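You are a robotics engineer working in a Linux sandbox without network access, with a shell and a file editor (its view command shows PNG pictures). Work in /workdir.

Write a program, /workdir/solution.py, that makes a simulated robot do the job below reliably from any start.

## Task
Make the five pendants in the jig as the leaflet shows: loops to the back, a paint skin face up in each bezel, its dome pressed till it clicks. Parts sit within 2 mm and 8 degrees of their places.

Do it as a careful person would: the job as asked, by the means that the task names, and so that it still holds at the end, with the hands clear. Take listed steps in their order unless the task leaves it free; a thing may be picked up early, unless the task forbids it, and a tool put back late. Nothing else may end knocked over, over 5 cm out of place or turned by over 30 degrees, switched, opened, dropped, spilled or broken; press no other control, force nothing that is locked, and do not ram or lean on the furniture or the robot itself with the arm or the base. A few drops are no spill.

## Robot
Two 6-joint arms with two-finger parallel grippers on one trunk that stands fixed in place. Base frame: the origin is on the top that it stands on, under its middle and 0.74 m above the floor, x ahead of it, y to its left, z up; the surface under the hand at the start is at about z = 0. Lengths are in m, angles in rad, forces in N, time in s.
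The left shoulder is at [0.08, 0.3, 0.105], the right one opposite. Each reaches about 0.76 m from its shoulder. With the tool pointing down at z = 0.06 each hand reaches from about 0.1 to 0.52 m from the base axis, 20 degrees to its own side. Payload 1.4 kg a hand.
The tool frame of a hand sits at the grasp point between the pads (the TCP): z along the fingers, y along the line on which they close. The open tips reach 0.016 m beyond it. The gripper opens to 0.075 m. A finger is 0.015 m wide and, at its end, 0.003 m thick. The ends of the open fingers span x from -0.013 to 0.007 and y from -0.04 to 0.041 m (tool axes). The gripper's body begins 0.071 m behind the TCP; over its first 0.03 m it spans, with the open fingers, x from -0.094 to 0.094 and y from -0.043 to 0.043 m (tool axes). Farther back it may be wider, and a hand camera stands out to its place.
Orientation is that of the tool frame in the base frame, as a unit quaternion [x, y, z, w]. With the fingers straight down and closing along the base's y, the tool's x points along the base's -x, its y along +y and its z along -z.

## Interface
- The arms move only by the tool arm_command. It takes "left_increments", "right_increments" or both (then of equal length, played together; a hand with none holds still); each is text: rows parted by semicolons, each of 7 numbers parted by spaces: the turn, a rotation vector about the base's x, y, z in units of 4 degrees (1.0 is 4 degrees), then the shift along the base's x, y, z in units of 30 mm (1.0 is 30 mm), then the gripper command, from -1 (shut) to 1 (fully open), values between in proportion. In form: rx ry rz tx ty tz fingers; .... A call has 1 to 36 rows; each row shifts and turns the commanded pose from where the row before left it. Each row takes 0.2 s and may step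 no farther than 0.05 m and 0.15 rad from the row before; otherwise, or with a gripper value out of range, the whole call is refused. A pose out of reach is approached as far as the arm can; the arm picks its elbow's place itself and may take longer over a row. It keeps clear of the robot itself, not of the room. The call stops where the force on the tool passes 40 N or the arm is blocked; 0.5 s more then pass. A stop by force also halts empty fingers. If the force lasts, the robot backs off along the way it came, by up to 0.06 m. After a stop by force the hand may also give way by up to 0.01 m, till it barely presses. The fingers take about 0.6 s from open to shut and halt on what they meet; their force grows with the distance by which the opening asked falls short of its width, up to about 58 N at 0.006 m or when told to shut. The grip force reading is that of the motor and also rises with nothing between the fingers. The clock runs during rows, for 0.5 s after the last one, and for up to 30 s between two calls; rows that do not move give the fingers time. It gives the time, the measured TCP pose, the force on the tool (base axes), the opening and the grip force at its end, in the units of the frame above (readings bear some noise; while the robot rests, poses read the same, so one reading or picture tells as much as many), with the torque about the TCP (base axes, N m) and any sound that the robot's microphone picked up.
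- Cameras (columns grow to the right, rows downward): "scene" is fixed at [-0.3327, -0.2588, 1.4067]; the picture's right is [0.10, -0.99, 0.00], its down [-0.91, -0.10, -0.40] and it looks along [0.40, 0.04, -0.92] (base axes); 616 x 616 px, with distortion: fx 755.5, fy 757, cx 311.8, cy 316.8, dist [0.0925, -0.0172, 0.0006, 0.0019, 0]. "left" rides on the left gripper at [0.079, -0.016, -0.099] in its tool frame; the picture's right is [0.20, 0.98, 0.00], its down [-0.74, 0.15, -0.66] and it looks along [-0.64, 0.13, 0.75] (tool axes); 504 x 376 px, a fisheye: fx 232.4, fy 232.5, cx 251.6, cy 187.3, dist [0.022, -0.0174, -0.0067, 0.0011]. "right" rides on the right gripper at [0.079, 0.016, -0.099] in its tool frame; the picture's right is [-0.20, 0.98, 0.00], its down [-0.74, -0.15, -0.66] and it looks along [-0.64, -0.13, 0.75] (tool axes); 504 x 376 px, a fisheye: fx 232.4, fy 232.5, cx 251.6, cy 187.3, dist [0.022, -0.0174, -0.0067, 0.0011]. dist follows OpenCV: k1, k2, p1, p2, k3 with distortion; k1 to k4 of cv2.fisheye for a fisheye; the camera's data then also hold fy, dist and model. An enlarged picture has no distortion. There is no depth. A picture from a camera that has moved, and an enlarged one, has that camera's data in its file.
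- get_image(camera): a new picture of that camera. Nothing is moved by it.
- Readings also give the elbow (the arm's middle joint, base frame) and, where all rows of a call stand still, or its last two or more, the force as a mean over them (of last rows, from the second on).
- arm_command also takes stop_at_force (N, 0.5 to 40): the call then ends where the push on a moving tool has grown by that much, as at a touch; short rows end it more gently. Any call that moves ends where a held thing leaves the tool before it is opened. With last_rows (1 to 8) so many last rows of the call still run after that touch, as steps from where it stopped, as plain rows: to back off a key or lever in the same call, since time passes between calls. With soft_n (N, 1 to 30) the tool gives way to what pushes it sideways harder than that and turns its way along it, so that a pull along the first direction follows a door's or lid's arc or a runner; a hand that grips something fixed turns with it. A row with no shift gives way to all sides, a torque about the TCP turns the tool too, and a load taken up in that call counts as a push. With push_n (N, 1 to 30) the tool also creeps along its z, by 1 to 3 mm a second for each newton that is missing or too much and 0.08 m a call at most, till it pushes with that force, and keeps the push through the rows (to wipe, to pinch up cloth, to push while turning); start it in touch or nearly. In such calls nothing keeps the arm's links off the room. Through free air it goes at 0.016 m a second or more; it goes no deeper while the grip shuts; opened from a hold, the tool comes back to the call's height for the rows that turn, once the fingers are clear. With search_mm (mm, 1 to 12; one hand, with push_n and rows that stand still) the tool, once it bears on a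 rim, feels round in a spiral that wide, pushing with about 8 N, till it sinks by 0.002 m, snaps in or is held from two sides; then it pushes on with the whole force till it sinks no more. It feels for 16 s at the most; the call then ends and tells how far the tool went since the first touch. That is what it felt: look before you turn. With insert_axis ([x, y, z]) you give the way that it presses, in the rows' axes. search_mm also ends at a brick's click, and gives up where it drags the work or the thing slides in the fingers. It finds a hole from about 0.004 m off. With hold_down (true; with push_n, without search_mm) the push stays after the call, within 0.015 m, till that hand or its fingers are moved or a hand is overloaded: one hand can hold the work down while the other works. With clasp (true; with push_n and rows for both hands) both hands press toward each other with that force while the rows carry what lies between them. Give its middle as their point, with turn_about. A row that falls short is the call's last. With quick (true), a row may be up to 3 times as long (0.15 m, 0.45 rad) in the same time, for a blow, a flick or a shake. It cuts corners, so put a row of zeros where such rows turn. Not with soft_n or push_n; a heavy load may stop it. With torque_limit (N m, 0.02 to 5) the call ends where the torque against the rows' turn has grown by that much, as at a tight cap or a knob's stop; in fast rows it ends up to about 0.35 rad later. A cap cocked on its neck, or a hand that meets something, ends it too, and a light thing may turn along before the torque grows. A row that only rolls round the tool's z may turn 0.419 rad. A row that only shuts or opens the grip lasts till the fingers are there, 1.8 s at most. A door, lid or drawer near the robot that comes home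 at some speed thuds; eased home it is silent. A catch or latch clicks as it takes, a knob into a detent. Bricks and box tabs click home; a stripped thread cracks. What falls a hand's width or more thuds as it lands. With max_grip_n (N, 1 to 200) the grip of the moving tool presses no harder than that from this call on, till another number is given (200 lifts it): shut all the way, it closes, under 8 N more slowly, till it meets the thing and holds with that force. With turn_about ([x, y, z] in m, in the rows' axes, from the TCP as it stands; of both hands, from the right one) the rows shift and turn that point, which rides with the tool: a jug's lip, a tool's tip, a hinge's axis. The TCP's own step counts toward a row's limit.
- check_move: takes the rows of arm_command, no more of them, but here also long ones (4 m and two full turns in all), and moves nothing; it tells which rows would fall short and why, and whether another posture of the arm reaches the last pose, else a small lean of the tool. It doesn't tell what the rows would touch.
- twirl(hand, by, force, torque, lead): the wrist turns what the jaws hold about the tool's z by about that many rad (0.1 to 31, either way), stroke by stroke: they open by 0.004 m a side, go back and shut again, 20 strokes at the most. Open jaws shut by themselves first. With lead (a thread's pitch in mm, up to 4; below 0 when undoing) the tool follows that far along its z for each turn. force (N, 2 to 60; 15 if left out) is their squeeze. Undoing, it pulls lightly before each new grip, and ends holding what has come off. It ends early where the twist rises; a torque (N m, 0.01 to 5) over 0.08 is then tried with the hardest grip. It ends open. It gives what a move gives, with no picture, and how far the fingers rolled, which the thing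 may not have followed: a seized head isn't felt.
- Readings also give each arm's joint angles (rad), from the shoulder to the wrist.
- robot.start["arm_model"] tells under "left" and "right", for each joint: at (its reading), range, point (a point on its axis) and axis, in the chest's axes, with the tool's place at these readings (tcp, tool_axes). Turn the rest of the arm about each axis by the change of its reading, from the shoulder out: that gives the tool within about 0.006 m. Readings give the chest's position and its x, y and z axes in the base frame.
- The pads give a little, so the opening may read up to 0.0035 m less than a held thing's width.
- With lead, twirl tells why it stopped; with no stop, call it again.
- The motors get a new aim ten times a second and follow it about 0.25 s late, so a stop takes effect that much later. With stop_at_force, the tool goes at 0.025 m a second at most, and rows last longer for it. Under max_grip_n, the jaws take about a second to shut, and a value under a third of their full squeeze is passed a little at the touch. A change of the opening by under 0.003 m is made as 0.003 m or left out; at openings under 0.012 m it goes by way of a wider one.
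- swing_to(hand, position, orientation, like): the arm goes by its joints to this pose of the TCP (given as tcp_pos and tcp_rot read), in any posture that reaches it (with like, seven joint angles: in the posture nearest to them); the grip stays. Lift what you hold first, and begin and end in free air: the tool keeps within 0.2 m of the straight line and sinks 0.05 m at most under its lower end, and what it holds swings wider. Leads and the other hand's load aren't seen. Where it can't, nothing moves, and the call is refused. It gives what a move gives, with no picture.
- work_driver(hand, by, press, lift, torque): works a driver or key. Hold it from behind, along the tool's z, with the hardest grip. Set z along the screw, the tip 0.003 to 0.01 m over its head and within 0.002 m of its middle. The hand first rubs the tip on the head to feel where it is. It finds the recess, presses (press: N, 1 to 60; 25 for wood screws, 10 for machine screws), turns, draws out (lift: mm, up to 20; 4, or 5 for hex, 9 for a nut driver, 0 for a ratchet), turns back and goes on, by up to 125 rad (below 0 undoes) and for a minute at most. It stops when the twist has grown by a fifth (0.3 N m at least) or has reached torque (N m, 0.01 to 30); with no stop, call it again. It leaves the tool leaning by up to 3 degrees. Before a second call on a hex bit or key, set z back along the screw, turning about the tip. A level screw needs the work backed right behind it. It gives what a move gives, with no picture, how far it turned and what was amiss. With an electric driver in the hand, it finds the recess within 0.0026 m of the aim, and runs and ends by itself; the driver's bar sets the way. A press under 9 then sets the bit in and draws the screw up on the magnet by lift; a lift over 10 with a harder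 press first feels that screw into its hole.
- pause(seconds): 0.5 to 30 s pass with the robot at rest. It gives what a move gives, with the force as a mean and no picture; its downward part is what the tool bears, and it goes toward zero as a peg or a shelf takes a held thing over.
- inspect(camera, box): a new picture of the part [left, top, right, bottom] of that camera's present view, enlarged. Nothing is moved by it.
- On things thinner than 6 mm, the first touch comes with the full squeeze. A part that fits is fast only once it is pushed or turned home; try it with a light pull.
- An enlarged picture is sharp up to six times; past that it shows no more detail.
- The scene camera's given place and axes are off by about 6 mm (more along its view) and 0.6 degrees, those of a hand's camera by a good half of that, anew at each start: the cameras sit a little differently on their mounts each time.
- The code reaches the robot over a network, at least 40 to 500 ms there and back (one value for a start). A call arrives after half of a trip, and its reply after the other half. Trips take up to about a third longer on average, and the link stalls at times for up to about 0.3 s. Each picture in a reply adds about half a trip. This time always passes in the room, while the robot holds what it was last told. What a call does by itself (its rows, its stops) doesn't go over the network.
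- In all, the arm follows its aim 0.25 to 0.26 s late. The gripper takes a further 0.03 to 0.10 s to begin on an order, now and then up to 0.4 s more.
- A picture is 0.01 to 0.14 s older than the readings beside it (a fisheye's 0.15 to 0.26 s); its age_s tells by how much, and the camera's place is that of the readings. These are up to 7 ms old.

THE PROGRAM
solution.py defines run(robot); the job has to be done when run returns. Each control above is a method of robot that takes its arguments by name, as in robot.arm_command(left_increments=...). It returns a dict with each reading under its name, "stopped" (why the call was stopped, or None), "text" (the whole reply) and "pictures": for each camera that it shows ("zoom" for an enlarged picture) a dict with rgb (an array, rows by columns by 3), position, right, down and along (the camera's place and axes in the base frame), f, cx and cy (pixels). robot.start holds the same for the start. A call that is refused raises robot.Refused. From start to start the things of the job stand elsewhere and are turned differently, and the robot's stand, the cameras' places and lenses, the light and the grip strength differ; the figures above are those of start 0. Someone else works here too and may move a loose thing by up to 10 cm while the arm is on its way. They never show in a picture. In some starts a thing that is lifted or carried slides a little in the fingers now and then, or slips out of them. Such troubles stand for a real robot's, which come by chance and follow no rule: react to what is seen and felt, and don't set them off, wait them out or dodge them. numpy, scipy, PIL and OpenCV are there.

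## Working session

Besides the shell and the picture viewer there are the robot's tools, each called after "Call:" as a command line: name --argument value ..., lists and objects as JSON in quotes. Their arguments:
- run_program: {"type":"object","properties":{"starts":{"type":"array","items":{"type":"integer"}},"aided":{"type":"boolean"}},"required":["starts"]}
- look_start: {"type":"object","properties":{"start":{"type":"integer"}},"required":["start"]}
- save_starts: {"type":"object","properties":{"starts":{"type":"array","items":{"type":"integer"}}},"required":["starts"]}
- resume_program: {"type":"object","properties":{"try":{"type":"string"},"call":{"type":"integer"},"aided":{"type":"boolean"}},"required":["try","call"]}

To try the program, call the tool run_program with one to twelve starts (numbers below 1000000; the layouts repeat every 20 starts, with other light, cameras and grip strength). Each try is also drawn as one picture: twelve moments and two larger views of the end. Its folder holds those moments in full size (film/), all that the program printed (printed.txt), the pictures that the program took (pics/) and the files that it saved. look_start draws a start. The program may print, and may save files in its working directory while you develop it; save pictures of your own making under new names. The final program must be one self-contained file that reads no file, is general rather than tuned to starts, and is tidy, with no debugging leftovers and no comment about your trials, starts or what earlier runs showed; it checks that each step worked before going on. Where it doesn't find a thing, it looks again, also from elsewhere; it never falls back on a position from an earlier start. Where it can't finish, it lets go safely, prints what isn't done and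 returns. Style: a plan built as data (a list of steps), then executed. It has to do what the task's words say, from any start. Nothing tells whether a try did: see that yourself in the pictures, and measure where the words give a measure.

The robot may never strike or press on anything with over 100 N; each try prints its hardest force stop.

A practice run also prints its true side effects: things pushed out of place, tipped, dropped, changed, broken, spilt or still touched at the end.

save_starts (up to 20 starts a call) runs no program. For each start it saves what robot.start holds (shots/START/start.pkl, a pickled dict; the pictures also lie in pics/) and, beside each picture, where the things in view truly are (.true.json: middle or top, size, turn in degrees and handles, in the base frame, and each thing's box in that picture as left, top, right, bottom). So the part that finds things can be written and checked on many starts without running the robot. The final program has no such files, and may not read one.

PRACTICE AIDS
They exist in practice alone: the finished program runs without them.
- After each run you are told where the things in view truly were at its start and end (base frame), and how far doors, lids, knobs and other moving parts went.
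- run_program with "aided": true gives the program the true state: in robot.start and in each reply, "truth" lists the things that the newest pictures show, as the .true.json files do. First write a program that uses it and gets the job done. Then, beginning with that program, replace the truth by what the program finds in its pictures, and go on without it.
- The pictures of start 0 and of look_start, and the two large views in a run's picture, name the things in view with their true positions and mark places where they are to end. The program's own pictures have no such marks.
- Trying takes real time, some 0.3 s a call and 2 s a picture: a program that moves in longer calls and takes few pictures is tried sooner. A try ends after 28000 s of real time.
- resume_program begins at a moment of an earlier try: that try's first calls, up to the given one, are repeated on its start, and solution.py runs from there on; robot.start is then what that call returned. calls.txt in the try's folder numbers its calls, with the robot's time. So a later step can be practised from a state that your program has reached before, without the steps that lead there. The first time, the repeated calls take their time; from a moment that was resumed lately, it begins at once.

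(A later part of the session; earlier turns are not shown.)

Call:
run_program --starts '[5]' --aided true

```text
start 5: the program ran to its end; ended at 6 s after 12 calls; force stops 0; side effects: none; picture: runs/003_start5/film.png
truly, at the start (base frame, m): round bezel middle [0.236, -0.011, 0.02], turned -57.0 degrees; round paint skin middle [0.332, -0.378, 0.016], turned -122.0 degrees; oval bezel middle [0.147, 0.178, 0.02], turned -71.0 degrees; oval paint skin middle [0.24, 0.145, 0.016], turned -70.0 degrees; round bezel middle [0.303, 0.02, 0.02], turned -61.0 degrees; round paint skin middle [0.21, 0.208, 0.016], turned -65.0 degrees; square bezel middle [0.206, 0.052, 0.02], turned -58.0 degrees; square paint skin middle [0.306, -0.443, 0.016], turned -107.0 degrees; square bezel middle [0.177, 0.114, 0.02], turned -77.0 degrees; square paint skin middle [0.27, 0.081, 0.016], turned -55.0 degrees; round glass dome middle [0.237, -0.415, 0.021], turned -120.0 degrees; oval glass dome middle [0.28, -0.508, 0.021], turned -116.0 degrees; round glass dome middle [0.185, -0.545, 0.021], turned -112.0 degrees; square glass dome middle [0.263, -0.35, 0.021], turned -108.0 degrees; square glass dome middle [0.211, -0.48, 0.021], turned -104.0 degrees; dome board middle [0.258, -0.461, 0.008], turned -112.0 degrees
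truly, at the end (base frame, m): round bezel middle [0.236, -0.011, 0.02], turned -57.0 degrees; round paint skin middle [0.332, -0.378, 0.016], turned -122.0 degrees; oval bezel middle [0.147, 0.178, 0.02], turned -71.0 degrees; oval paint skin middle [0.24, 0.145, 0.016], turned -70.0 degrees; round bezel middle [0.303, 0.02, 0.02], turned -61.0 degrees; round paint skin middle [0.21, 0.208, 0.016], turned -65.0 degrees; square bezel middle [0.206, 0.052, 0.02], turned -58.0 degrees; square paint skin middle [0.306, -0.443, 0.016], turned -107.0 degrees; square bezel middle [0.177, 0.114, 0.02], turned -77.0 degrees; square paint skin middle [0.27, 0.081, 0.016], turned -55.0 degrees; round glass dome middle [0.237, -0.415, 0.021], turned -120.0 degrees; oval glass dome middle [0.28, -0.508, 0.021], turned -116.0 degrees; round glass dome middle [0.185, -0.545, 0.021], turned -112.0 degrees; square glass dome middle [0.263, -0.35, 0.021], turned -108.0 degrees; square glass dome middle [0.211, -0.48, 0.021], turned -104.0 degrees; dome board middle [0.258, -0.461, 0.008], turned -112.0 degrees
: 986.9, 'age_s': 0.044, 'rgb': (616, 616, 3)}
5.64 times; it has an f, cx and cy of its own dict_keys(['stopped', 'text', '5.64 times; it has an f, cx and cy of its own', 'truth', 'pictures']) {'position': array([-0.0675,  0.0229,  1.0683]), 'right': array([-0.1833, -0.983 ,  0.    ]), 'down': array([-0.9371,  0.1748, -0.3022]), 'along': array([ 0.2971, -0.0554, -0.9533]), 'f': 3835.8, 'cx': -325.0, 'cy': 1100.1, 'age_s': 0.099, 'rgb': (616, 616, 3)}
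5.67 times; it has an f, cx and cy of its own dict_keys(['stopped', 'text', '5.67 times; it has an f, cx and cy of its own', 'truth', 'pictures']) {'position': array([-0.0675,  0.0229,  1.0683]), 'right': array([-0.1833, -0.983 ,  0.    ]), 'down': array([-0.9371,  0.1748, -0.3022]), 'along': array([ 0.2971, -0.0554, -0.9533]), 'f': 3858.7, 'cx': -799.5, 'cy': 1212.1, 'age_s': 0.089, 'rgb': (616, 616, 3)}
4.14 times; it has an f, cx and cy of its own dict_keys(['stopped', 'text', '4.14 times; it has an f, cx and cy of its own', 'truth', 'pictures']) {'position': array([-0.0675,  0.0229,  1.0683]), 'right': array([-0.1833, -0.983 ,  0.    ]), 'down': array([-0.9371,  0.1748, -0.3022]), 'along': array([ 0.2971, -0.0554, -0.9533]), 'f': 2813.6, 'cx': -75.3, 'cy': 387.5, 'age_s': 0.088, 'rgb': (616, 616, 3)}
5.63 times; it has an f, cx and cy of its own dict_keys(['stopped', 'text', '5.63 times; it has an f, cx and cy of its own', 'truth', 'pictures']) {'position': array([-0.0675,  0.0229,  1.0683]), 'right': array([-0.1833, -0.983 ,  0.    ]), 'down': array([-0.9371,  0.1748, -0.3022]), 'along': array([ 0.2971, -0.0554, -0.9533]), 'f': 3827.3, 'cx': 962.7, 'cy': -73.7, 'age_s': 0.047, 'rgb': (616, 616, 3)}
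5.60 times; it has an f, cx and cy of its own dict_keys(['stopped', 'text', '5.60 times; it has an f, cx and cy of its own', 'truth', 'pictures']) {'position': array([-0.0675,  0.0229,  1.0683]), 'right': array([-0.1833, -0.983 ,  0.    ]), 'down': array([-0.9371,  0.1748, -0.3022]), 'along': array([ 0.2971, -0.0554, -0.9533]), 'f': 3810.3, 'cx': 458.1, 'cy': 290.2, 'age_s': 0.093, 'rgb': (616, 616, 3)}
4.68 times; it has an f, cx and cy of its own dict_keys(['stopped', 'text', '4.68 times; it has an f, cx and cy of its own', 'truth', 'pictures']) {'position': array([-0.0675,  0.0229,  1.0683]), 'right': array([-0.1833, -0.983 ,  0.    ]), 'down': array([-0.9371,  0.1748, -0.3022]), 'along': array([ 0.2971, -0.0554, -0.9533]), 'f': 3181.1, 'cx': -779.6, 'cy': 524.6, 'age_s': 0.062, 'rgb': (616, 616, 3)}
taken
```

```bash
cd /workdir; ls -R runs/003_start5; cat runs/003_start5/calls.txt; head -c 3500 runs/003_start5/printed.txt
```

```text
runs/003_start5:
calls.txt
film
film.png
pics
printed.txt
solution.py

runs/003_start5/film:
00_0s.png
01_0s.png
02_0s.png
03_5s.png
04_5s.png
05_5s.png
06_5s.png
07_5s.png
08_5s.png
09_6s.png
10_6s.png
11_6s.png

runs/003_start5/pics:
000_left.json
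000_left.png
000_right.json
000_right.png
000_scene.json
000_scene.png
001_zoom.json
001_zoom.png
002_zoom.json
002_zoom.png
003_zoom.json
003_zoom.png
004_zoom.json
004_zoom.png
005_zoom.json
005_zoom.png
006_zoom.json
006_zoom.png
007_zoom.json
007_zoom.png
008_zoom.json
008_zoom.png
009_zoom.json
009_zoom.png
010_zoom.json
010_zoom.png
011_zoom.json
011_zoom.png
013_left.json
013_left.png
1 0.2 s inspect
2 0.7 s inspect
3 1.1 s inspect
4 1.6 s inspect
5 2.1 s inspect
6 2.6 s inspect
7 3.1 s inspect
8 3.7 s inspect
9 4.2 s inspect
10 4.7 s inspect
11 5.2 s inspect
12 5.7 s get_image
[{'name': 'round bezel', 'centre': [0.236, -0.011, 0.02], 'size': [0.041, 0.049, 0.009], 'yaw': -57.0, 'tilt': 0, 'foot_top_z': [0.015, 0.024]}, {'name': 'round paint skin', 'centre': [0.332, -0.378, 0.016], 'size': [0.036, 0.036, 0.003], 'yaw': -122.0, 'tilt': 0, 'foot_top_z': [0.015, 0.018]}, {'name': 'oval bezel', 'centre': [0.147, 0.178, 0.02], 'size': [0.035, 0.055, 0.009], 'yaw': -71.0, 'tilt': 0, 'foot_top_z': [0.015, 0.024]}, {'name': 'oval paint skin', 'centre': [0.24, 0.145, 0.016], 'size': [0.03, 0.042, 0.003], 'yaw': -70.0, 'tilt': 0, 'foot_top_z': [0.015, 0.018]}, {'name': 'round bezel', 'centre': [0.303, 0.02, 0.02], 'size': [0.041, 0.049, 0.009], 'yaw': -61.0, 'tilt': 0, 'foot_top_z': [0.015, 0.024]}, {'name': 'round paint skin', 'centre': [0.21, 0.208, 0.016], 'size': [0.036, 0.036, 0.003], 'yaw': -65.0, 'tilt': 0, 'foot_top_z': [0.015, 0.018]}, {'name': 'square bezel', 'centre': [0.206, 0.052, 0.02], 'size': [0.038, 0.046, 0.009], 'yaw': -58.0, 'tilt': 0, 'foot_top_z': [0.015, 0.024]}, {'name': 'square paint skin', 'centre': [0.306, -0.443, 0.016], 'size': [0.033, 0.033, 0.003], 'yaw': -107.0, 'tilt': 0, 'foot_top_z': [0.015, 0.018]}, {'name': 'square bezel', 'centre': [0.177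, 0.114, 0.02], 'size': [0.038, 0.046, 0.009], 'yaw': -77.0, 'tilt': 0, 'foot_top_z': [0.015, 0.024]}, {'name': 'square paint skin', 'centre': [0.27, 0.081, 0.016], 'size': [0.033, 0.033, 0.003], 'yaw': -55.0, 'tilt': 0, 'foot_top_z': [0.015, 0.018]}, {'name': 'round glass dome', 'centre': [0.237, -0.415, 0.021], 'size': [0.036, 0.036, 0.012], 'yaw': -120.0, 'tilt': 0, 'foot_top_z': [0.015, 0.027]}, {'name': 'oval glass dome', 'centre': [0.28, -0.508, 0.021], 'size': [0.03, 0.042, 0.012], 'yaw': -116.0, 'tilt': 0, 'foot_top_z': [0.015, 0.027]}, {'name': 'round glass dome', 'centre': [0.185, -0.545, 0.021], 'size': [0.036, 0.036, 0.012], 'yaw': -112.0, 'tilt': 0, 'foot_top_z': [0.015, 0.027]}, {'name': 'square glass dome', 'centre': [0.263, -0.35, 0.021], 'size': [0.033, 0.033, 0.012], 'yaw': -108.0, 'tilt': 0, 'foot_top_z': [0.015, 0.027]}, {'name': 'square glass dome', 'centre': [0.211, -0.48, 0.021], 'size': [0.033, 0.033, 0.012], 'yaw': -104.0, 'tilt': 0, 'foot_top_z': [0.015, 0.027]}, {'name': 'dome board', 'centre': [0.258, -0.461, 0.008], 'size': [0.27, 0.14, 0.015], 'yaw': -112.0, 'tilt': 0, 'foot_top_z': [0.0, 0.015]}]
['Refused', 'start']
1.95 times; it has an f, cx and cy of its own dict_keys(['stopped', 'text', '1.95 times; it has an f, cx and cy of its own', 'truth', 'pictures']) {'position': array([-0.0675,  0.0229,  1.0683]), 'right': array([-0.1833, -0.983 ,  0.    ]), 'down': array([-0.9371,  0.1748, -0.3022]), 'along': array([ 0.2971, -0.0554, -0.9533]), 'f': 1328.7, 'cx': 91.2, 'cy': 608.6, 'age_s': 0.057, 'rgb': (616, 616, 3)}
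5.63 times; it has an f, cx and cy of its own dict_keys(['stopped', 'text', '5.63 times; it has an f, cx and cy of its own', 'truth', 'pictures']) {'position': array([-0.0675,  0.0229,  1.0683]), 'right': array([-0.1833, -0.983 ,  0.    ]), 'down': array([-0.9371,  0.1748, -0.3022]), 'along': array([ 0.2971, -0.0554, -0.9533]), 'f': 3827.3, 'cx': 234.6, 'cy': 1485.6, 'age_s': 0.053, 'rgb': (616, 616, 3)}
5.65 times; it has an f, cx and cy of its own dict_keys(['stopped', 'text', '5.65 times; it has an f, cx and cy of its own', 'truth', 'pictures']) {'position': array([-0.0675,  0.0229,  1.0683]), 'right': array([-0.1833, -0.983 ,  0.    ]), 'down': array([-0.9371,  0.1748, -0.3022]), 'along': array([ 0.2971,
```

View /workdir/runs/003_start5/film.png

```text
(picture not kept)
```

```bash
cd /workdir; cat > dev/mont.py <<'E'
import sys, cv2, numpy as np
def mont(files,out,cols=2,scale=1.0):
    ims=[cv2.imread(f) for f in files]
    ims=[cv2.resize(i,None,fx=scale,fy=scale,interpolation=cv2.INTER_AREA) if scale!=1 else i for i in ims]
    h=max(i.shape[0] for i in ims); w=max(i.shape[1] for i in ims)
    rows=(len(ims)+cols-1)//cols
    M=np.zeros((rows*h,cols*w,3),np.uint8)
    for k,(i,f) in enumerate(zip(ims,files)):
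        i=i.copy(); cv2.putText(i,f.split('/')[-1][:-4],(4,14),0,.5,(0,0,255),1)
        M[k//cols*h:k//cols*h+i.shape[0],k%cols*w:k%cols*w+i.shape[1]]=i
    cv2.imwrite(out,M)
if __name__=='__main__':
    mont(sys.argv[4:],sys.argv[1],int(sys.argv[2]),float(sys.argv[3]))
E
P=runs/003_start5/pics; python3 dev/mont.py dev/a.png 2 1 $P/003_zoom.png $P/004_zoom.png $P/005_zoom.png $P/007_zoom.png;  python3 dev/mont.py dev/b.png 2 1 $P/008_zoom.png $P/009_zoom.png $P/010_zoom.png $P/011_zoom.png
```

```text
(no output)
```

View /workdir/dev/a.png

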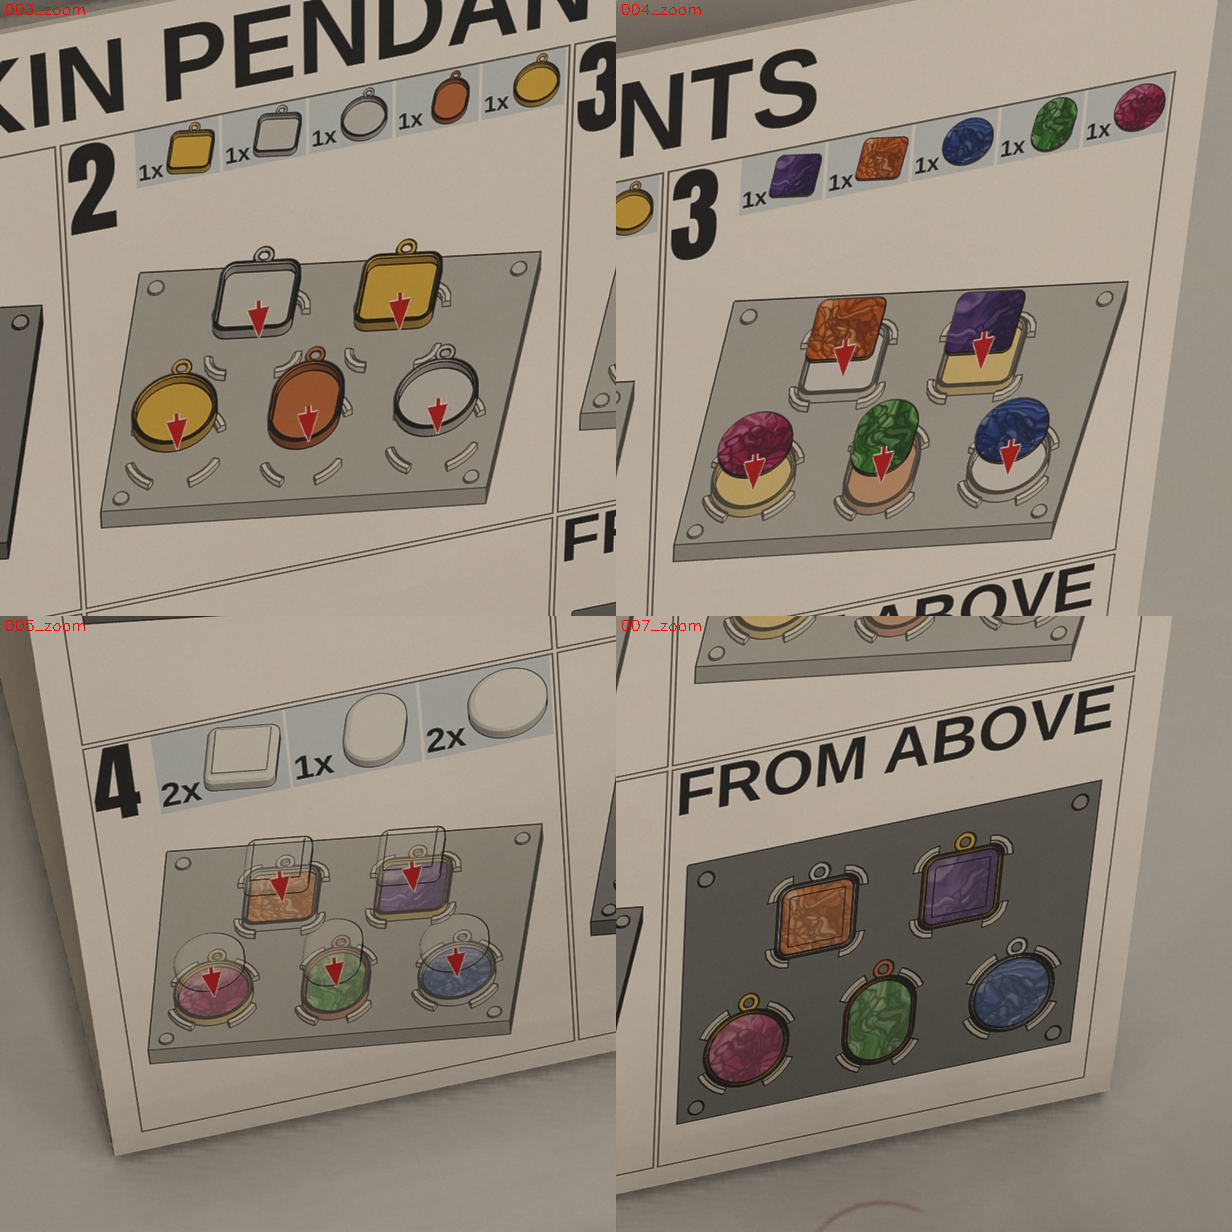

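View /workdir/dev/b.png

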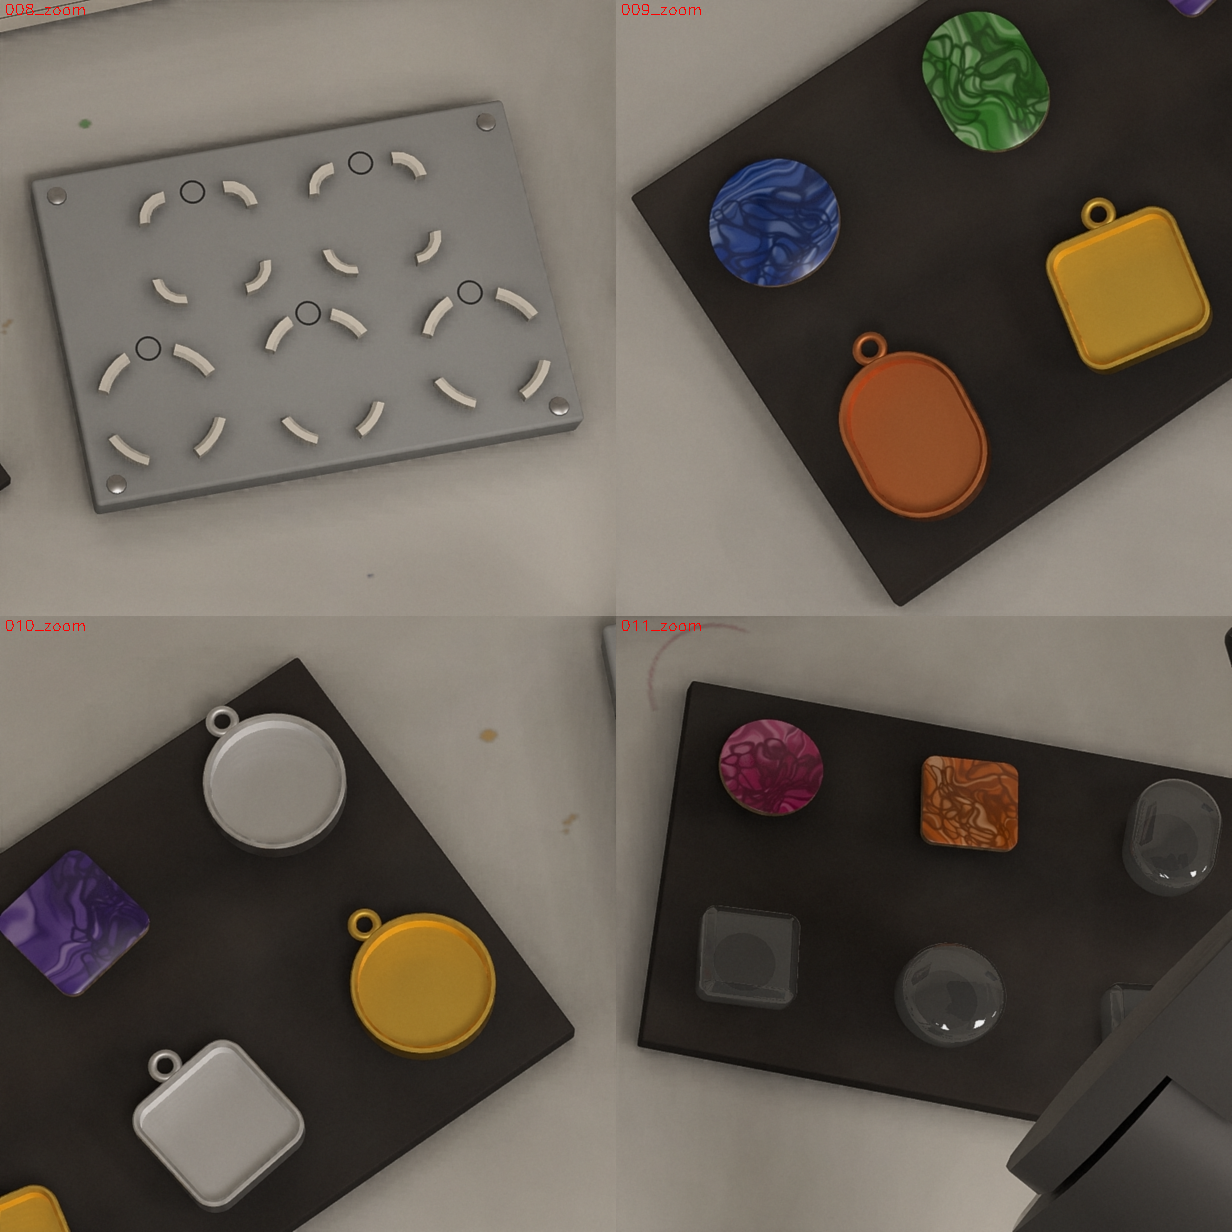

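```bash
cd /workdir; python3 - <<'E'
import json,pickle,numpy as np
for s in range(20):
    T={}
    names=set()
    for c in ['scene','left','right']:
        d=json.load(open(f'shots/{s}/pics/000_{c}.true.json'))
        for t in d['things']:
            T[(t['name'],tuple(t['centre']))]=t
    d=pickle.load(open(f'shots/{s}/start.pkl','rb'))
    print(s,len(T),[(t['name'],t['centre'],t['yaw'],t['size']) for t in T.values() if not any(w in t['name'] for w in ['round','oval','square'])], 'L',d['left_tcp_pos'],'R',d['right_tcp_pos'],d['right_tcp_rot'])
    P=np.array([t['centre'] for t in T.values() if any(w in t['name'] for w in ['round','oval','square'])])
    print('    x',P[:,0].min(),P[:,0].max(),'y',P[:,1].min(),P[:,1].max())
E
```

```text
0 16 [('leaflet', [0.506, -0.311, 0.133], -98.0, [0.42, 0.193, 0.265])] L [0.3981, 0.2952, 0.1245] R [0.3992, -0.296, 0.1272] [0.002, 1.0, 0.004, -0.01]
    x 0.131 0.319 y -0.649 0.122
1 16 [('leaflet', [0.502, -0.167, 0.133], -90.0, [0.42, 0.193, 0.265])] L [0.3975, 0.2944, 0.1074] R [0.3981, -0.2962, 0.1236] [0.001, 1.0, 0.001, -0.005]
    x 0.089 0.262 y -0.611 0.094
2 16 [('leaflet', [0.515, 0.315, 0.133], -96.0, [0.42, 0.193, 0.265])] L [0.3961, 0.2954, 0.1124] R [0.3963, -0.2949, 0.1194] [0.0, 1.0, 0.005, -0.017]
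    x 0.098 0.237 y -0.143 0.63
3 16 [('dome board', [0.232, -0.337, 0.008], -93.0, [0.27, 0.14, 0.015])] L [0.3976, 0.2949, 0.1134] R [0.3969, -0.2957, 0.1201] [0.002, 1.0, 0.004, -0.016]
    x 0.185 0.274 y -0.44 0.364
4 16 [('leaflet', [0.523, -0.254, 0.133], -85.0, [0.42, 0.193, 0.265])] L [0.3966, 0.295, 0.1126] R [0.3971, -0.2957, 0.1192] [0.0, 1.0, 0.003, -0.016]
    x 0.13 0.287 y -0.658 0.09
5 16 [('dome board', [0.258, -0.461, 0.008], -112.0, [0.27, 0.14, 0.015])] L [0.397, 0.2952, 0.1136] R [0.2025, -0.5231, 0.119] [0.003, 1.0, -0.004, -0.001]
    x 0.147 0.332 y -0.545 0.208
6 16 [('leaflet', [0.501, -0.333, 0.133], -85.0, [0.42, 0.193, 0.265])] L [0.3957, 0.2951, 0.114] R [0.3959, -0.2959, 0.1207] [0.002, 1.0, 0.004, -0.016]
    x 0.138 0.295 y -0.634 0.127
7 16 [('leaflet', [0.492, -0.397, 0.133], -94.0, [0.42, 0.193, 0.265])] L [0.397, 0.2953, 0.1141] R [0.3957, -0.2955, 0.1203] [0.002, 1.0, 0.003, -0.017]
    x 0.143 0.277 y -0.651 0.129
8 16 [('leaflet', [0.492, -0.372, 0.133], -82.0, [0.42, 0.193, 0.265])] L [0.3973, 0.2954, 0.1268] R [0.3058, -0.296, 0.1241] [0.001, 1.0, 0.004, -0.01]
    x 0.091 0.303 y -0.65 0.131
9 16 [('leaflet', [0.5, -0.312, 0.133], -96.0, [0.42, 0.193, 0.265])] L [0.3989, 0.2948, 0.1225] R [0.3987, -0.2957, 0.127] [0.005, 1.0, 0.003, -0.012]
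    x 0.135 0.304 y -0.661 0.127
10 16 [('dome board', [0.269, -0.486, 0.008], -78.0, [0.27, 0.14, 0.015])] L [0.3977, 0.2949, 0.1128] R [0.1828, -0.5321, 0.1185] [0.002, 1.0, -0.004, -0.004]
    x 0.149 0.312 y -0.596 0.2
11 16 [('dome board', [0.181, -0.531, 0.008], -110.0, [0.27, 0.14, 0.015])] L [0.3968, 0.2958, 0.1182] R [0.1435, -0.5592, 0.1176] [-0.004, 1.0, -0.001, -0.002]
    x 0.109 0.252 y -0.616 0.082
12 16 [('leaflet', [0.507, -0.183, 0.133], -96.0, [0.42, 0.193, 0.265])] L [0.3981, 0.2953, 0.1246] R [0.3891, -0.2216, 0.1263] [0.0, 1.0, -0.001, -0.013]
    x 0.156 0.289 y -0.67 0.137
13 16 [('leaflet', [0.486, -0.341, 0.133], -96.0, [0.42, 0.193, 0.265])] L [0.3981, 0.2945, 0.1044] R [0.3879, -0.2217, 0.1191] [0.0, 1.0, -0.001, -0.016]
    x 0.146 0.286 y -0.645 0.101
14 16 [('leaflet', [0.507, -0.322, 0.133], -93.0, [0.42, 0.193, 0.265])] L [0.3979, 0.2949, 0.1249] R [0.3984, -0.2953, 0.1275] [0.001, 1.0, 0.005, -0.011]
    x 0.136 0.306 y -0.661 0.133
15 16 [('bezel board', [0.214, 0.233, 0.008], -92.0, [0.27, 0.14, 0.015])] L [0.3921, 0.2952, 0.1072] R [0.3984, -0.2955, 0.1192] [0.002, 1.0, 0.004, -0.013]
    x 0.16 0.266 y -0.455 0.338
16 16 [('dome board', [0.208, -0.558, 0.008], -114.0, [0.27, 0.14, 0.015])] L [0.3935, 0.2951, 0.1187] R [0.0858, -0.6409, 0.1247] [0.004, 1.0, -0.005, -0.002]
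    x 0.131 0.285 y -0.639 0.127
17 16 [('leaflet', [0.517, -0.176, 0.133], -95.0, [0.42, 0.193, 0.265]), ('bezel board', [0.292, 0.193, 0.008], -89.0, [0.27, 0.14, 0.015]), ('dome board', [0.191, -0.378, 0.008], -91.0, [0.27, 0.14, 0.015])] L [0.3924, 0.2956, 0.1237] R [0.3998, -0.2952, 0.1264] [0.003, 1.0, 0.003, -0.01]
    x 0.152 0.335 y -0.482 0.298
18 16 [('bezel board', [0.27, 0.273, 0.008], -107.0, [0.27, 0.14, 0.015])] L [0.3983, 0.2951, 0.1075] R [0.3964, -0.2953, 0.1222] [-0.002, 1.0, 0.006, -0.012]
    x 0.16 0.335 y -0.429 0.383
19 16 [('leaflet', [0.516, -0.254, 0.133], -99.0, [0.42, 0.193, 0.265])] L [0.3922, 0.2955, 0.1167] R [0.394, -0.2952, 0.1227] [0.001, 1.0, 0.004, -0.02]
    x 0.131 0.292 y -0.666 0.142
```

```bash
cd /workdir; cat > solution.py <<'E'
import pickle, time, numpy as np
from scipy.spatial.transform import Rotation as Rot
LOG=[]
def run(robot):
    def cmd(rows,tag='',**k):
        t=time.time()
        r=robot.arm_command(right_increments='; '.join(' '.join('%.4f'%v for v in row) for row in rows),**k)
        print(tag,r['time_s'],r['right_tcp_pos'],r['right_tcp_rot'],r['right_contact_force'],r['right_joint angles'],r['stopped'],list(r.get('pictures',{})),'%.2f'%(time.time()-t))
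        LOG.append((tag,r))
        return r
    def mv(d,n=1,g=1,rot=(0,0,0),hold=0,tag=''):
        return cmd([[*(np.array(rot)/4/n),*(np.array(d)/30/n),g]]*n+[[0,0,0,0,0,0,g]]*hold,tag=tag or str(d))
    r=mv((0,0,0)); print(r['text'])
    mv((0,0,0)); mv((0,0,0))
    mv((70,330,-30),n=12,hold=2)
    mv((0,0,0))
    for ax in range(3):
        for s in (1,1,1,1,1,1,-1,-1,-1,-1,-1,-1,-1,-1,1,1):
            d=[0,0,0]; d[ax]=s
            mv(d)
    r=robot.get_image(camera='right'); LOG.append(('img',r))
    r=robot.inspect(camera='right',box=[150,20,400,220]); LOG.append(('img',r)); print(r['text'])
    r=robot.inspect(camera='right',box=[0,0,504,376]); LOG.append(('img',r)); print(r['text'])
    r=robot.inspect(camera='right',box=[200,100,290,190]); LOG.append(('img',r)); print(r['text'])
    pickle.dump(LOG,open('log.pkl','wb'))
E
```

```text
(no output)
```

Call:
run_program --starts '[5]'

```text
start 5: the program ran to its end; ended at 60 s after 57 calls; force stops 0; side effects: none; picture: runs/004_start5/film.png
truly, at the start (base frame, m): round bezel middle [0.236, -0.011, 0.02], turned -57.0 degrees; round paint skin middle [0.332, -0.378, 0.016], turned -122.0 degrees; oval bezel middle [0.147, 0.178, 0.02], turned -71.0 degrees; oval paint skin middle [0.24, 0.145, 0.016], turned -70.0 degrees; round bezel middle [0.303, 0.02, 0.02], turned -61.0 degrees; round paint skin middle [0.21, 0.208, 0.016], turned -65.0 degrees; square bezel middle [0.206, 0.052, 0.02], turned -58.0 degrees; square paint skin middle [0.306, -0.443, 0.016], turned -107.0 degrees; square bezel middle [0.177, 0.114, 0.02], turned -77.0 degrees; square paint skin middle [0.27, 0.081, 0.016], turned -55.0 degrees; round glass dome middle [0.237, -0.415, 0.021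], turned -120.0 degrees; oval glass dome middle [0.28, -0.508, 0.021], turned -116.0 degrees; round glass dome middle [0.185, -0.545, 0.021], turned -112.0 degrees; square glass dome middle [0.263, -0.35, 0.021], turned -108.0 degrees; square glass dome middle [0.211, -0.48, 0.021], turned -104.0 degrees; dome board middle [0.258, -0.461, 0.008], turned -112.0 degrees
truly, at the end (base frame, m): round bezel middle [0.236, -0.011, 0.02], turned -57.0 degrees; round paint skin middle [0.332, -0.378, 0.016], turned -122.0 degrees; oval bezel middle [0.147, 0.178, 0.02], turned -71.0 degrees; oval paint skin middle [0.24, 0.145, 0.016], turned -70.0 degrees; round bezel middle [0.303, 0.02, 0.02], turned -61.0 degrees; round paint skin middle [0.21, 0.208, 0.016], turned -65.0 degrees; square bezel middle [0.206, 0.052, 0.02], turned -58.0 degrees; square paint skin middle [0.306, -0.443, 0.016], turned -107.0 degrees; square bezel middle [0.177, 0.114, 0.02], turned -77.0 degrees; square paint skin middle [0.27, 0.081, 0.016], turned -55.0 degrees; round glass dome middle [0.237, -0.415, 0.021], turned -120.0 degrees; oval glass dome middle [0.28, -0.508, 0.021], turned -116.0 degrees; round glass dome middle [0.185, -0.545, 0.021], turned -112.0 degrees; square glass dome middle [0.263, -0.35, 0.021], turned -108.0 degrees; square glass dome middle [0.211, -0.48, 0.021], turned -104.0 degrees; leaflet middle [0.505, -0.24, 0.133], turned -88.0 degrees
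3, 1.182, 1.569, 0.407] None [] 0.33
[0, 0, 1] 42.3 [0.2708, -0.1911, 0.0891] [0.003, 1.0, -0.001, -0.005] [-0.3, -0.3, 0.1] [0.401, 0.04, 0.0, 1.93, 1.182, 1.569, 0.407] None [] 0.34
[0, 0, 1] 43.4 [0.2711, -0.1915, 0.0891] [0.003, 1.0, -0.001, -0.005] [1.0, 0.4, -0.2] [0.4, 0.04, 0.0, 1.93, 1.182, 1.569, 0.407] None [] 0.33
[0, 0, 1] 44.4 [0.2707, -0.1914, 0.0894] [0.003, 1.0, -0.002, -0.006] [0.8, 0.3, 0.2] [0.4, 0.04, 0.0, 1.93, 1.185, 1.569, 0.407] None [] 0.62
[0, 0, 1] 45.5 [0.2707, -0.1914, 0.0894] [0.003, 1.0, -0.002, -0.006] [0.4, -0.7, -0.2] [0.4, 0.038, 0.0, 1.93, 1.185, 1.569, 0.407] None [] 0.35
[0, 0, 1] 46.6 [0.2705, -0.1918, 0.0901] [0.003, 1.0, -0.002, -0.007] [-0.1, 0.7, -0.2] [0.4, 0.04, 0.0, 1.927, 1.189, 1.569, 0.407] None [] 0.36
[0, 0, 1] 47.6 [0.2701, -0.192, 0.0904] [0.003, 1.0, -0.002, -0.007] [0.0, -0.3, -0.4] [0.4, 0.038, 0.0, 1.927, 1.19, 1.569, 0.407] None [] 0.34
[0, 0, -1] 48.6 [0.2702, -0.192, 0.0904] [0.003, 1.0, -0.002, -0.007] [0.1, -0.4, -1.1] [0.4, 0.038, 0.0, 1.927, 1.19, 1.569, 0.407] None [] 0.35
[0, 0, -1] 49.7 [0.2703, -0.1917, 0.0904] [0.003, 1.0, -0.002, -0.007] [-0.9, -0.8, -0.3] [0.4, 0.038, 0.0, 1.927, 1.19, 1.569, 0.407] None [] 0.65
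[0, 0, -1] 50.8 [0.2704, -0.1918, 0.0904] [0.003, 1.0, -0.002, -0.007] [0.1, 1.1, -0.9] [0.4, 0.038, 0.0, 1.927, 1.19, 1.569, 0.407] None [] 0.36
[0, 0, -1] 51.8 [0.2705, -0.1918, 0.0904] [0.003, 1.0, -0.002, -0.006] [-0.3, 0.6, -0.5] [0.4, 0.038, 0.0, 1.927, 1.189, 1.569, 0.407] None [] 0.34
[0, 0, -1] 52.9 [0.2708, -0.1918, 0.0903] [0.003, 1.0, -0.002, -0.006] [0.1, 0.1, 0.8] [0.4, 0.038, 0.0, 1.927, 1.189, 1.569, 0.405] None [] 0.34
[0, 0, -1] 53.9 [0.2712, -0.1916, 0.0901] [0.003, 1.0, -0.001, -0.005] [-0.1, 0.0, 0.9] [0.4, 0.038, 0.0, 1.927, 1.185, 1.569, 0.407] None [] 0.35
[0, 0, -1] 55.0 [0.2717, -0.1911, 0.0898] [0.003, 1.0, -0.001, -0.004] [0.5, 0.2, 1.0] [0.4, 0.038, 0.0, 1.929, 1.182, 1.569, 0.407] None [] 0.62
[0, 0, -1] 56.0 [0.2722, -0.1914, 0.0895] [0.004, 1.0, 0.0, -0.003] [1.0, 0.8, 0.7] [0.4, 0.038, 0.0, 1.929, 1.18, 1.569, 0.407] None [] 0.34
[0, 0, 1] 57.1 [0.2721, -0.1914, 0.0894] [0.004, 1.0, 0.0, -0.003] [0.8, 0.1, 1.2] [0.4, 0.038, 0.0, 1.929, 1.18, 1.569, 0.407] None [] 0.34
[0, 0, 1] 58.1 [0.2721, -0.1916, 0.0894] [0.004, 1.0, -0.001, -0.004] [0.5, 0.0, 0.3] [0.4, 0.038, 0.0, 1.929, 1.18, 1.569, 0.405] None [] 0.34
1.42 times; it has an f, cx and cy of its own
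0.51 times; it has an f, cx and cy of its own
5.27 times; it has an f, cx and cy of its own
```

```bash
cd /workdir; D=$(ls -d runs/* | tail -1); ls $D $D/pics | head -40; cat $D/printed.txt
```

```text
runs/004_start5:
calls.txt
film
film.png
log.pkl
pics
printed.txt
solution.py

runs/004_start5/pics:
000_left.json
000_left.png
000_right.json
000_right.png
000_scene.json
000_scene.png
064_right.json
064_right.png
065_zoom.json
065_zoom.png
066_zoom.json
066_zoom.png
068_zoom.json
068_zoom.png
(0, 0, 0) 0.9 [0.2025, -0.5231, 0.119] [0.003, 1.0, -0.004, -0.001] [0.3, -0.8, 0.3] [-0.871, 0.066, 0.0, 1.782, 1.288, 1.578, -0.866] None [] 0.34
time_s: 0.9
left_tcp_pos: [0.3971, 0.295, 0.1135]
left_tcp_rot: [-0.001, 1.0, -0.004, -0.007]
left_contact_force: [0.5, -0.2, 0.2]
left_mean force: [0.04, -0.12, -0.15]
left_torque: [0.01, 0.03, -0.03]
left_width: 0.0749
left_grasp_force: 0.1
left_joint angles: [0.009, 0.44, 0.0, 1.335, 1.381, 1.562, 0.01]
left_elbow: [0.1921, 0.2989, 0.3441]
right_tcp_pos: [0.2025, -0.5231, 0.119]
right_tcp_rot: [0.003, 1.0, -0.004, -0.001]
right_contact_force: [0.3, -0.8, 0.3]
right_mean force: [-0.35, 0.07, 0.05]
right_torque: [0.0, 0.02, -0.01]
right_width: 0.0749
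right_grasp_force: 0.0
right_joint angles: [-0.871, 0.066, 0.0, 1.782, 1.288, 1.578, -0.866]
right_elbow: [0.084, -0.329, 0.368]
right joints allow a turn about the tool's z of: [3.142, -1.047]
chest position: [-0.0001, -0.0001, 0.1051]
chest axes: [[1.0, 0.0, 0.0], [0.0, 1.0, 0.0], [0.0, 0.0, 1.0]]
(0, 0, 0) 1.9 [0.2025, -0.5231, 0.119] [0.003, 1.0, -0.004, -0.001] [-0.2, -0.1, 0.4] [-0.871, 0.066, 0.0, 1.782, 1.288, 1.578, -0.866] None [] 0.35
(0, 0, 0) 3.0 [0.2025, -0.5231, 0.119] [0.003, 1.0, -0.004, -0.001] [0.0, 0.2, -0.2] [-0.871, 0.066, 0.0, 1.782, 1.288, 1.578, -0.866] None [] 0.34
(70, 330, -30) 6.6 [0.2683, -0.194, 0.0885] [0.0, 1.0, -0.001, -0.007] [-1.5, -0.8, -0.5] [0.396, 0.03, 0.0, 1.943, 1.182, 1.567, 0.396] None [] 1.16
(0, 0, 0) 7.6 [0.2683, -0.194, 0.0886] [0.0, 1.0, -0.001, -0.007] [-2.1, -1.7, -0.2] [0.396, 0.03, 0.0, 1.943, 1.182, 1.567, 0.396] None [] 0.67
[1, 0, 0] 8.7 [0.2689, -0.1936, 0.0883] [0.0, 1.0, -0.001, -0.007] [-1.2, -0.6, -0.7] [0.396, 0.033, 0.0, 1.939, 1.182, 1.567, 0.396] None [] 0.34
[1, 0, 0] 9.7 [0.2711, -0.1931, 0.089] [0.001, 1.0, -0.001, -0.006] [-2.7, -0.7, -1.4] [0.394, 0.04, 0.0, 1.932, 1.182, 1.567, 0.396] None [] 0.34
[1, 0, 0] 10.8 [0.2717, -0.193, 0.0886] [0.001, 1.0, -0.001, -0.006] [-0.1, -0.5, -0.8] [0.394, 0.042, 0.0, 1.929, 1.182, 1.567, 0.396] None [] 0.36
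[1, 0, 0] 11.8 [0.2724, -0.1928, 0.0885] [0.001, 1.0, -0.001, -0.006] [-0.8, -1.2, -0.9] [0.394, 0.045, 0.0, 1.927, 1.182, 1.567, 0.396] None [] 0.36
[1, 0, 0] 12.9 [0.2731, -0.1926, 0.0886] [0.002, 1.0, -0.001, -0.006] [-0.9, -1.0, -0.4] [0.393, 0.047, 0.0, 1.925, 1.182, 1.567, 0.396] None [] 0.63
[1, 0, 0] 13.9 [0.2739, -0.1929, 0.0887] [0.002, 1.0, -0.001, -0.006] [-1.5, -0.4, -0.4] [0.391, 0.049, 0.0, 1.922, 1.182, 1.567, 0.396] None [] 0.35
[-1, 0, 0] 15.0 [0.2737, -0.1924, 0.0887] [0.002, 1.0, -0.001, -0.006] [-0.4, -0.2, 0.6] [0.393, 0.049, 0.0, 1.922, 1.182, 1.567, 0.396] None [] 0.34
[-1, 0, 0] 16.1 [0.2738, -0.1924, 0.0887] [0.002, 1.0, -0.001, -0.006] [-0.2, 0.6, -1.3] [0.393, 0.049, 0.0, 1.922, 1.182, 1.567, 0.396] None [] 0.35
[-1, 0, 0] 17.1 [0.2736, -0.1923, 0.0887] [0.001, 1.0, -0.001, -0.006] [1.2, -0.2, -0.3] [0.394, 0.049, 0.0, 1.922, 1.182, 1.567, 0.396] None [] 0.34
[-1, 0, 0] 18.2 [0.2736, -0.1922, 0.0886] [0.001, 1.0, -0.001, -0.006] [1.2, 0.7, 0.7] [0.394, 0.049, 0.0, 1.923, 1.182, 1.567, 0.396] None [] 0.62
[-1, 0, 0] 19.2 [0.2734, -0.1919, 0.0886] [0.001, 1.0, -0.001, -0.006] [1.4, 0.8, -0.1] [0.396, 0.049, 0.0, 1.923, 1.182, 1.567, 0.396] None [] 0.34
[-1, 0, 0] 20.2 [0.2726, -0.192, 0.0884] [0.001, 1.0, -0.001, -0.006] [1.8, 0.9, -0.4] [0.396, 0.047, 0.0, 1.925, 1.182, 1.567, 0.4] None [] 0.35
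[-1, 0, 0] 21.3 [0.2714, -0.1923, 0.0883] [0.001, 1.0, -0.001, -0.006] [1.0, -0.2, 0.4] [0.396, 0.042, 0.0, 1.93, 1.182, 1.567, 0.4] None [] 0.35
[-1, 0, 0] 22.4 [0.2712, -0.1922, 0.0891] [0.001, 1.0, -0.001, -0.006] [1.3, -0.1, -0.2] [0.398, 0.04, 0.0, 1.93, 1.182, 1.567, 0.4] None [] 0.34
[1, 0, 0] 23.4 [0.2712, -0.1922, 0.0891] [0.001, 1.0, -0.001, -0.006] [1.0, -0.3, 0.4] [0.398, 0.04, 0.0, 1.93, 1.182, 1.567, 0.4] None [] 0.60
[1, 0, 0] 24.4 [0.2713, -0.1923, 0.0891] [0.002, 1.0, -0.001, -0.006] [0.9, 0.2, 0.2] [0.398, 0.04, 0.0, 1.93, 1.182, 1.567, 0.4] None [] 0.34
[0, 1, 0] 25.5 [0.2712, -0.1921, 0.0891] [0.002, 1.0, -0.001, -0.006] [-0.6, -0.8, 0.5] [0.398, 0.04, 0.0, 1.93, 1.182, 1.567, 0.401] None [] 0.34
[0, 1, 0] 26.6 [0.2708, -0.191, 0.0888] [0.001, 1.0, -0.001, -0.006] [0.1, 0.0, 1.6] [0.401, 0.04, 0.0, 1.93, 1.182, 1.567, 0.405] None [] 0.35
[0, 1, 0] 27.6 [0.2703, -0.1901, 0.089] [0.001, 1.0, -0.001, -0.006] [-0.3, -0.8, 0.3] [0.405, 0.04, 0.0, 1.93, 1.182, 1.567, 0.408] None [] 0.34
[0, 1, 0] 28.7 [0.2701, -0.1892, 0.0892] [0.001, 1.0, -0.001, -0.006] [-0.3, -0.7, -0.4] [0.408, 0.04, 0.0, 1.93, 1.182, 1.567, 0.412] None [] 0.62
[0, 1, 0] 29.7 [0.2699, -0.1887, 0.0893] [0.002, 1.0, -0.001, -0.006] [-0.9, -0.2, -0.6] [0.41, 0.04, 0.0, 1.93, 1.182, 1.567, 0.414] None [] 0.34
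[0, 1, 0] 30.8 [0.2696, -0.1876, 0.089] [0.001, 1.0, -0.001, -0.006] [-1.0, -1.2, 0.9] [0.415, 0.04, 0.0, 1.93, 1.182, 1.567, 0.417] None [] 0.36
[0, -1, 0] 31.8 [0.2697, -0.1879, 0.089] [0.002, 1.0, -0.001, -0.006] [-1.3, -1.2, -1.0] [0.414, 0.04, 0.0, 1.93, 1.182, 1.567, 0.417] None [] 0.35
[0, -1, 0] 32.9 [0.2698, -0.1878, 0.089] [0.002, 1.0, -0.001, -0.006] [-1.2, -0.5, 0.4] [0.414, 0.04, 0.0, 1.93, 1.182, 1.569, 0.417] None [] 0.36
[0, -1, 0] 33.9 [0.27, -0.1885, 0.0891] [0.003, 1.0, -0.001, -0.005] [0.7, -0.5, -0.1] [0.412, 0.04, 0.0, 1.93, 1.182, 1.569, 0.417] None [] 0.61
[0, -1, 0] 35.0 [0.2702, -0.189, 0.0891] [0.003, 1.0, -0.001, -0.005] [0.0, 0.2, -0.3] [0.41, 0.04, 0.0, 1.93, 1.182, 1.569, 0.415] None [] 0.35
[0, -1, 0] 36.1 [0.2705, -0.1891, 0.0895] [0.003, 1.0, -0.001, -0.004] [0.2, 0.5, 0.2] [0.408, 0.04, 0.0, 1.93, 1.182, 1.569, 0.415] None [] 0.33
[0, -1, 0] 37.1 [0.2706, -0.1899, 0.0891] [0.003, 1.0, -0.001, -0.004] [0.8, 0.2, 0.0] [0.407, 0.04, 0.0, 1.93, 1.182, 1.569, 0.414] None [] 0.34
[0, -1, 0] 38.1 [0.2708, -0.1906, 0.0891] [0.003, 1.0, -0.001, -0.004] [-0.3, 0.2, -0.4] [0.403, 0.04, 0.0, 1.93, 1.182, 1.569, 0.41] None [] 0.34
[0, -1, 0] 39.2 [0.2715, -0.1918, 0.0891] [0.004, 1.0, -0.001, -0.004] [-0.1, 0.0, -0.9] [0.398, 0.04, 0.0, 1.93, 1.182, 1.569, 0.405] None [] 0.62
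[0, 1, 0] 40.2 [0.2714, -0.1916, 0.0891] [0.003, 1.0, -0.001, -0.004] [0.7, 0.1, -0.9] [0.398, 0.04, 0.0, 1.93, 1.182, 1.569, 0.407] None [] 0.34
[0, 1, 0] 41.3 [0.2711, -0.1914, 0.089] [0.003, 1.0, -0.001, -0.004] [0.7, -0.1, -0.5] [0.4, 0.04, 0.0, 1.93, 1.182, 1.569, 0.407] None [] 0.33
[0, 0, 1] 42.3 [0.2708, -0.1911, 0.0891] [0.003, 1.0, -0.001, -0.005] [-0.3, -0.3, 0.1] [0.401, 0.04, 0.0, 1.93, 1.182, 1.569, 0.407] None [] 0.34
[0, 0, 1] 43.4 [0.2711, -0.1915, 0.0891] [0.003, 1.0, -0.001, -0.005] [1.0, 0.4, -0.2] [0.4, 0.04, 0.0, 1.93, 1.182, 1.569, 0.407] None [] 0.33
[0, 0, 1] 44.4 [0.2707, -0.1914, 0.0894] [0.003, 1.0, -0.002, -0.006] [0.8, 0.3, 0.2] [0.4, 0.04, 0.0, 1.93, 1.185, 1.569, 0.407] None [] 0.62
[0, 0, 1] 45.5 [0.2707, -0.1914, 0.0894] [0.003, 1.0, -0.002, -0.006] [0.4, -0.7, -0.2] [0.4, 0.038, 0.0, 1.93, 1.185, 1.569, 0.407] None [] 0.35
[0, 0, 1] 46.6 [0.2705, -0.1918, 0.0901] [0.003, 1.0, -0.002, -0.007] [-0.1, 0.7, -0.2] [0.4, 0.04, 0.0, 1.927, 1.189, 1.569, 0.407] None [] 0.36
[0, 0, 1] 47.6 [0.2701, -0.192, 0.0904] [0.003, 1.0, -0.002, -0.007] [0.0, -0.3, -0.4] [0.4, 0.038, 0.0, 1.927, 1.19, 1.569, 0.407] None [] 0.34
[0, 0, -1] 48.6 [0.2702, -0.192, 0.0904] [0.003, 1.0, -0.002, -0.007] [0.1, -0.4, -1.1] [0.4, 0.038, 0.0, 1.927, 1.19, 1.569, 0.407] None [] 0.35
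[0, 0, -1] 49.7 [0.2703, -0.1917, 0.0904] [0.003, 1.0, -0.002, -0.007] [-0.9, -0.8, -0.3] [0.4, 0.038, 0.0, 1.927, 1.19, 1.569, 0.407] None [] 0.65
[0, 0, -1] 50.8 [0.2704, -0.1918, 0.0904] [0.003, 1.0, -0.002, -0.007] [0.1, 1.1, -0.9] [0.4, 0.038, 0.0, 1.927, 1.19, 1.569, 0.407] None [] 0.36
[0, 0, -1] 51.8 [0.2705, -0.1918, 0.0904] [0.003, 1.0, -0.002, -0.006] [-0.3, 0.6, -0.5] [0.4, 0.038, 0.0, 1.927, 1.189, 1.569, 0.407] None [] 0.34
[0, 0, -1] 52.9 [0.2708, -0.1918, 0.0903] [0.003, 1.0, -0.002, -0.006] [0.1, 0.1, 0.8] [0.4, 0.038, 0.0, 1.927, 1.189, 1.569, 0.405] None [] 0.34
[0, 0, -1] 53.9 [0.2712, -0.1916, 0.0901] [0.003, 1.0, -0.001, -0.005] [-0.1, 0.0, 0.9] [0.4, 0.038, 0.0, 1.927, 1.185, 1.569, 0.407] None [] 0.35
[0, 0, -1] 55.0 [0.2717, -0.1911, 0.0898] [0.003, 1.0, -0.001, -0.004] [0.5, 0.2, 1.0] [0.4, 0.038, 0.0, 1.929, 1.182, 1.569, 0.407] None [] 0.62
[0, 0, -1] 56.0 [0.2722, -0.1914, 0.0895] [0.004, 1.0, 0.0, -0.003] [1.0, 0.8, 0.7] [0.4, 0.038, 0.0, 1.929, 1.18, 1.569, 0.407] None [] 0.34
[0, 0, 1] 57.1 [0.2721, -0.1914, 0.0894] [0.004, 1.0, 0.0, -0.003] [0.8, 0.1, 1.2] [0.4, 0.038, 0.0, 1.929, 1.18, 1.569, 0.407] None [] 0.34
[0, 0, 1] 58.1 [0.2721, -0.1916, 0.0894] [0.004, 1.0, -0.001, -0.004] [0.5, 0.0, 0.3] [0.4, 0.038, 0.0, 1.929, 1.18, 1.569, 0.405] None [] 0.34
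1.42 times; it has an f, cx and cy of its own
0.51 times; it has an f, cx and cy of its own
5.27 times; it has an f, cx and cy of its own
```

```bash
cd /workdir; P=runs/004_start5/pics; python3 dev/mont.py dev/a.png 2 1 $P/064_right.png $P/065_zoom.png $P/066_zoom.png $P/068_zoom.png; cat $P/06*.json
```

```text
{"position": [0.1942, -0.1745, 0.1893], "right": [0.21, 0.9777, -0.0009], "down": [0.7413, -0.1586, 0.6521], "along": [0.6375, -0.1375, -0.7581], "f": 232.4, "cx": 251.6, "cy": 187.3, "fy": 232.5, "dist": [0.022, -0.0174, -0.0067, 0.0011], "model": "fisheye", "age_s": 0.229}{"position": [0.1942, -0.1745, 0.1893], "right": [0.21, 0.9777, -0.001], "down": [0.7413, -0.1586, 0.6521], "along": [0.6375, -0.1375, -0.7581], "f": 330.1, "cx": 190.2, "cy": 401.6, "age_s": 0.235}{"position": [0.1942, -0.1745, 0.1893], "right": [0.21, 0.9777, -0.001], "down": [0.7413, -0.1585, 0.6521], "along": [0.6375, -0.1376, -0.7581], "f": 117.5, "cx": 251.8, "cy": 251.8, "age_s": 0.251}{"position": [0.1942, -0.1745, 0.1893], "right": [0.21, 0.9777, -0.001], "down": [0.7413, -0.1585, 0.6521], "along": [0.6374, -0.1376, -0.7582], "f": 1225.1, "cx": 289.8, "cy": 489.3, "age_s": 0.247}
```

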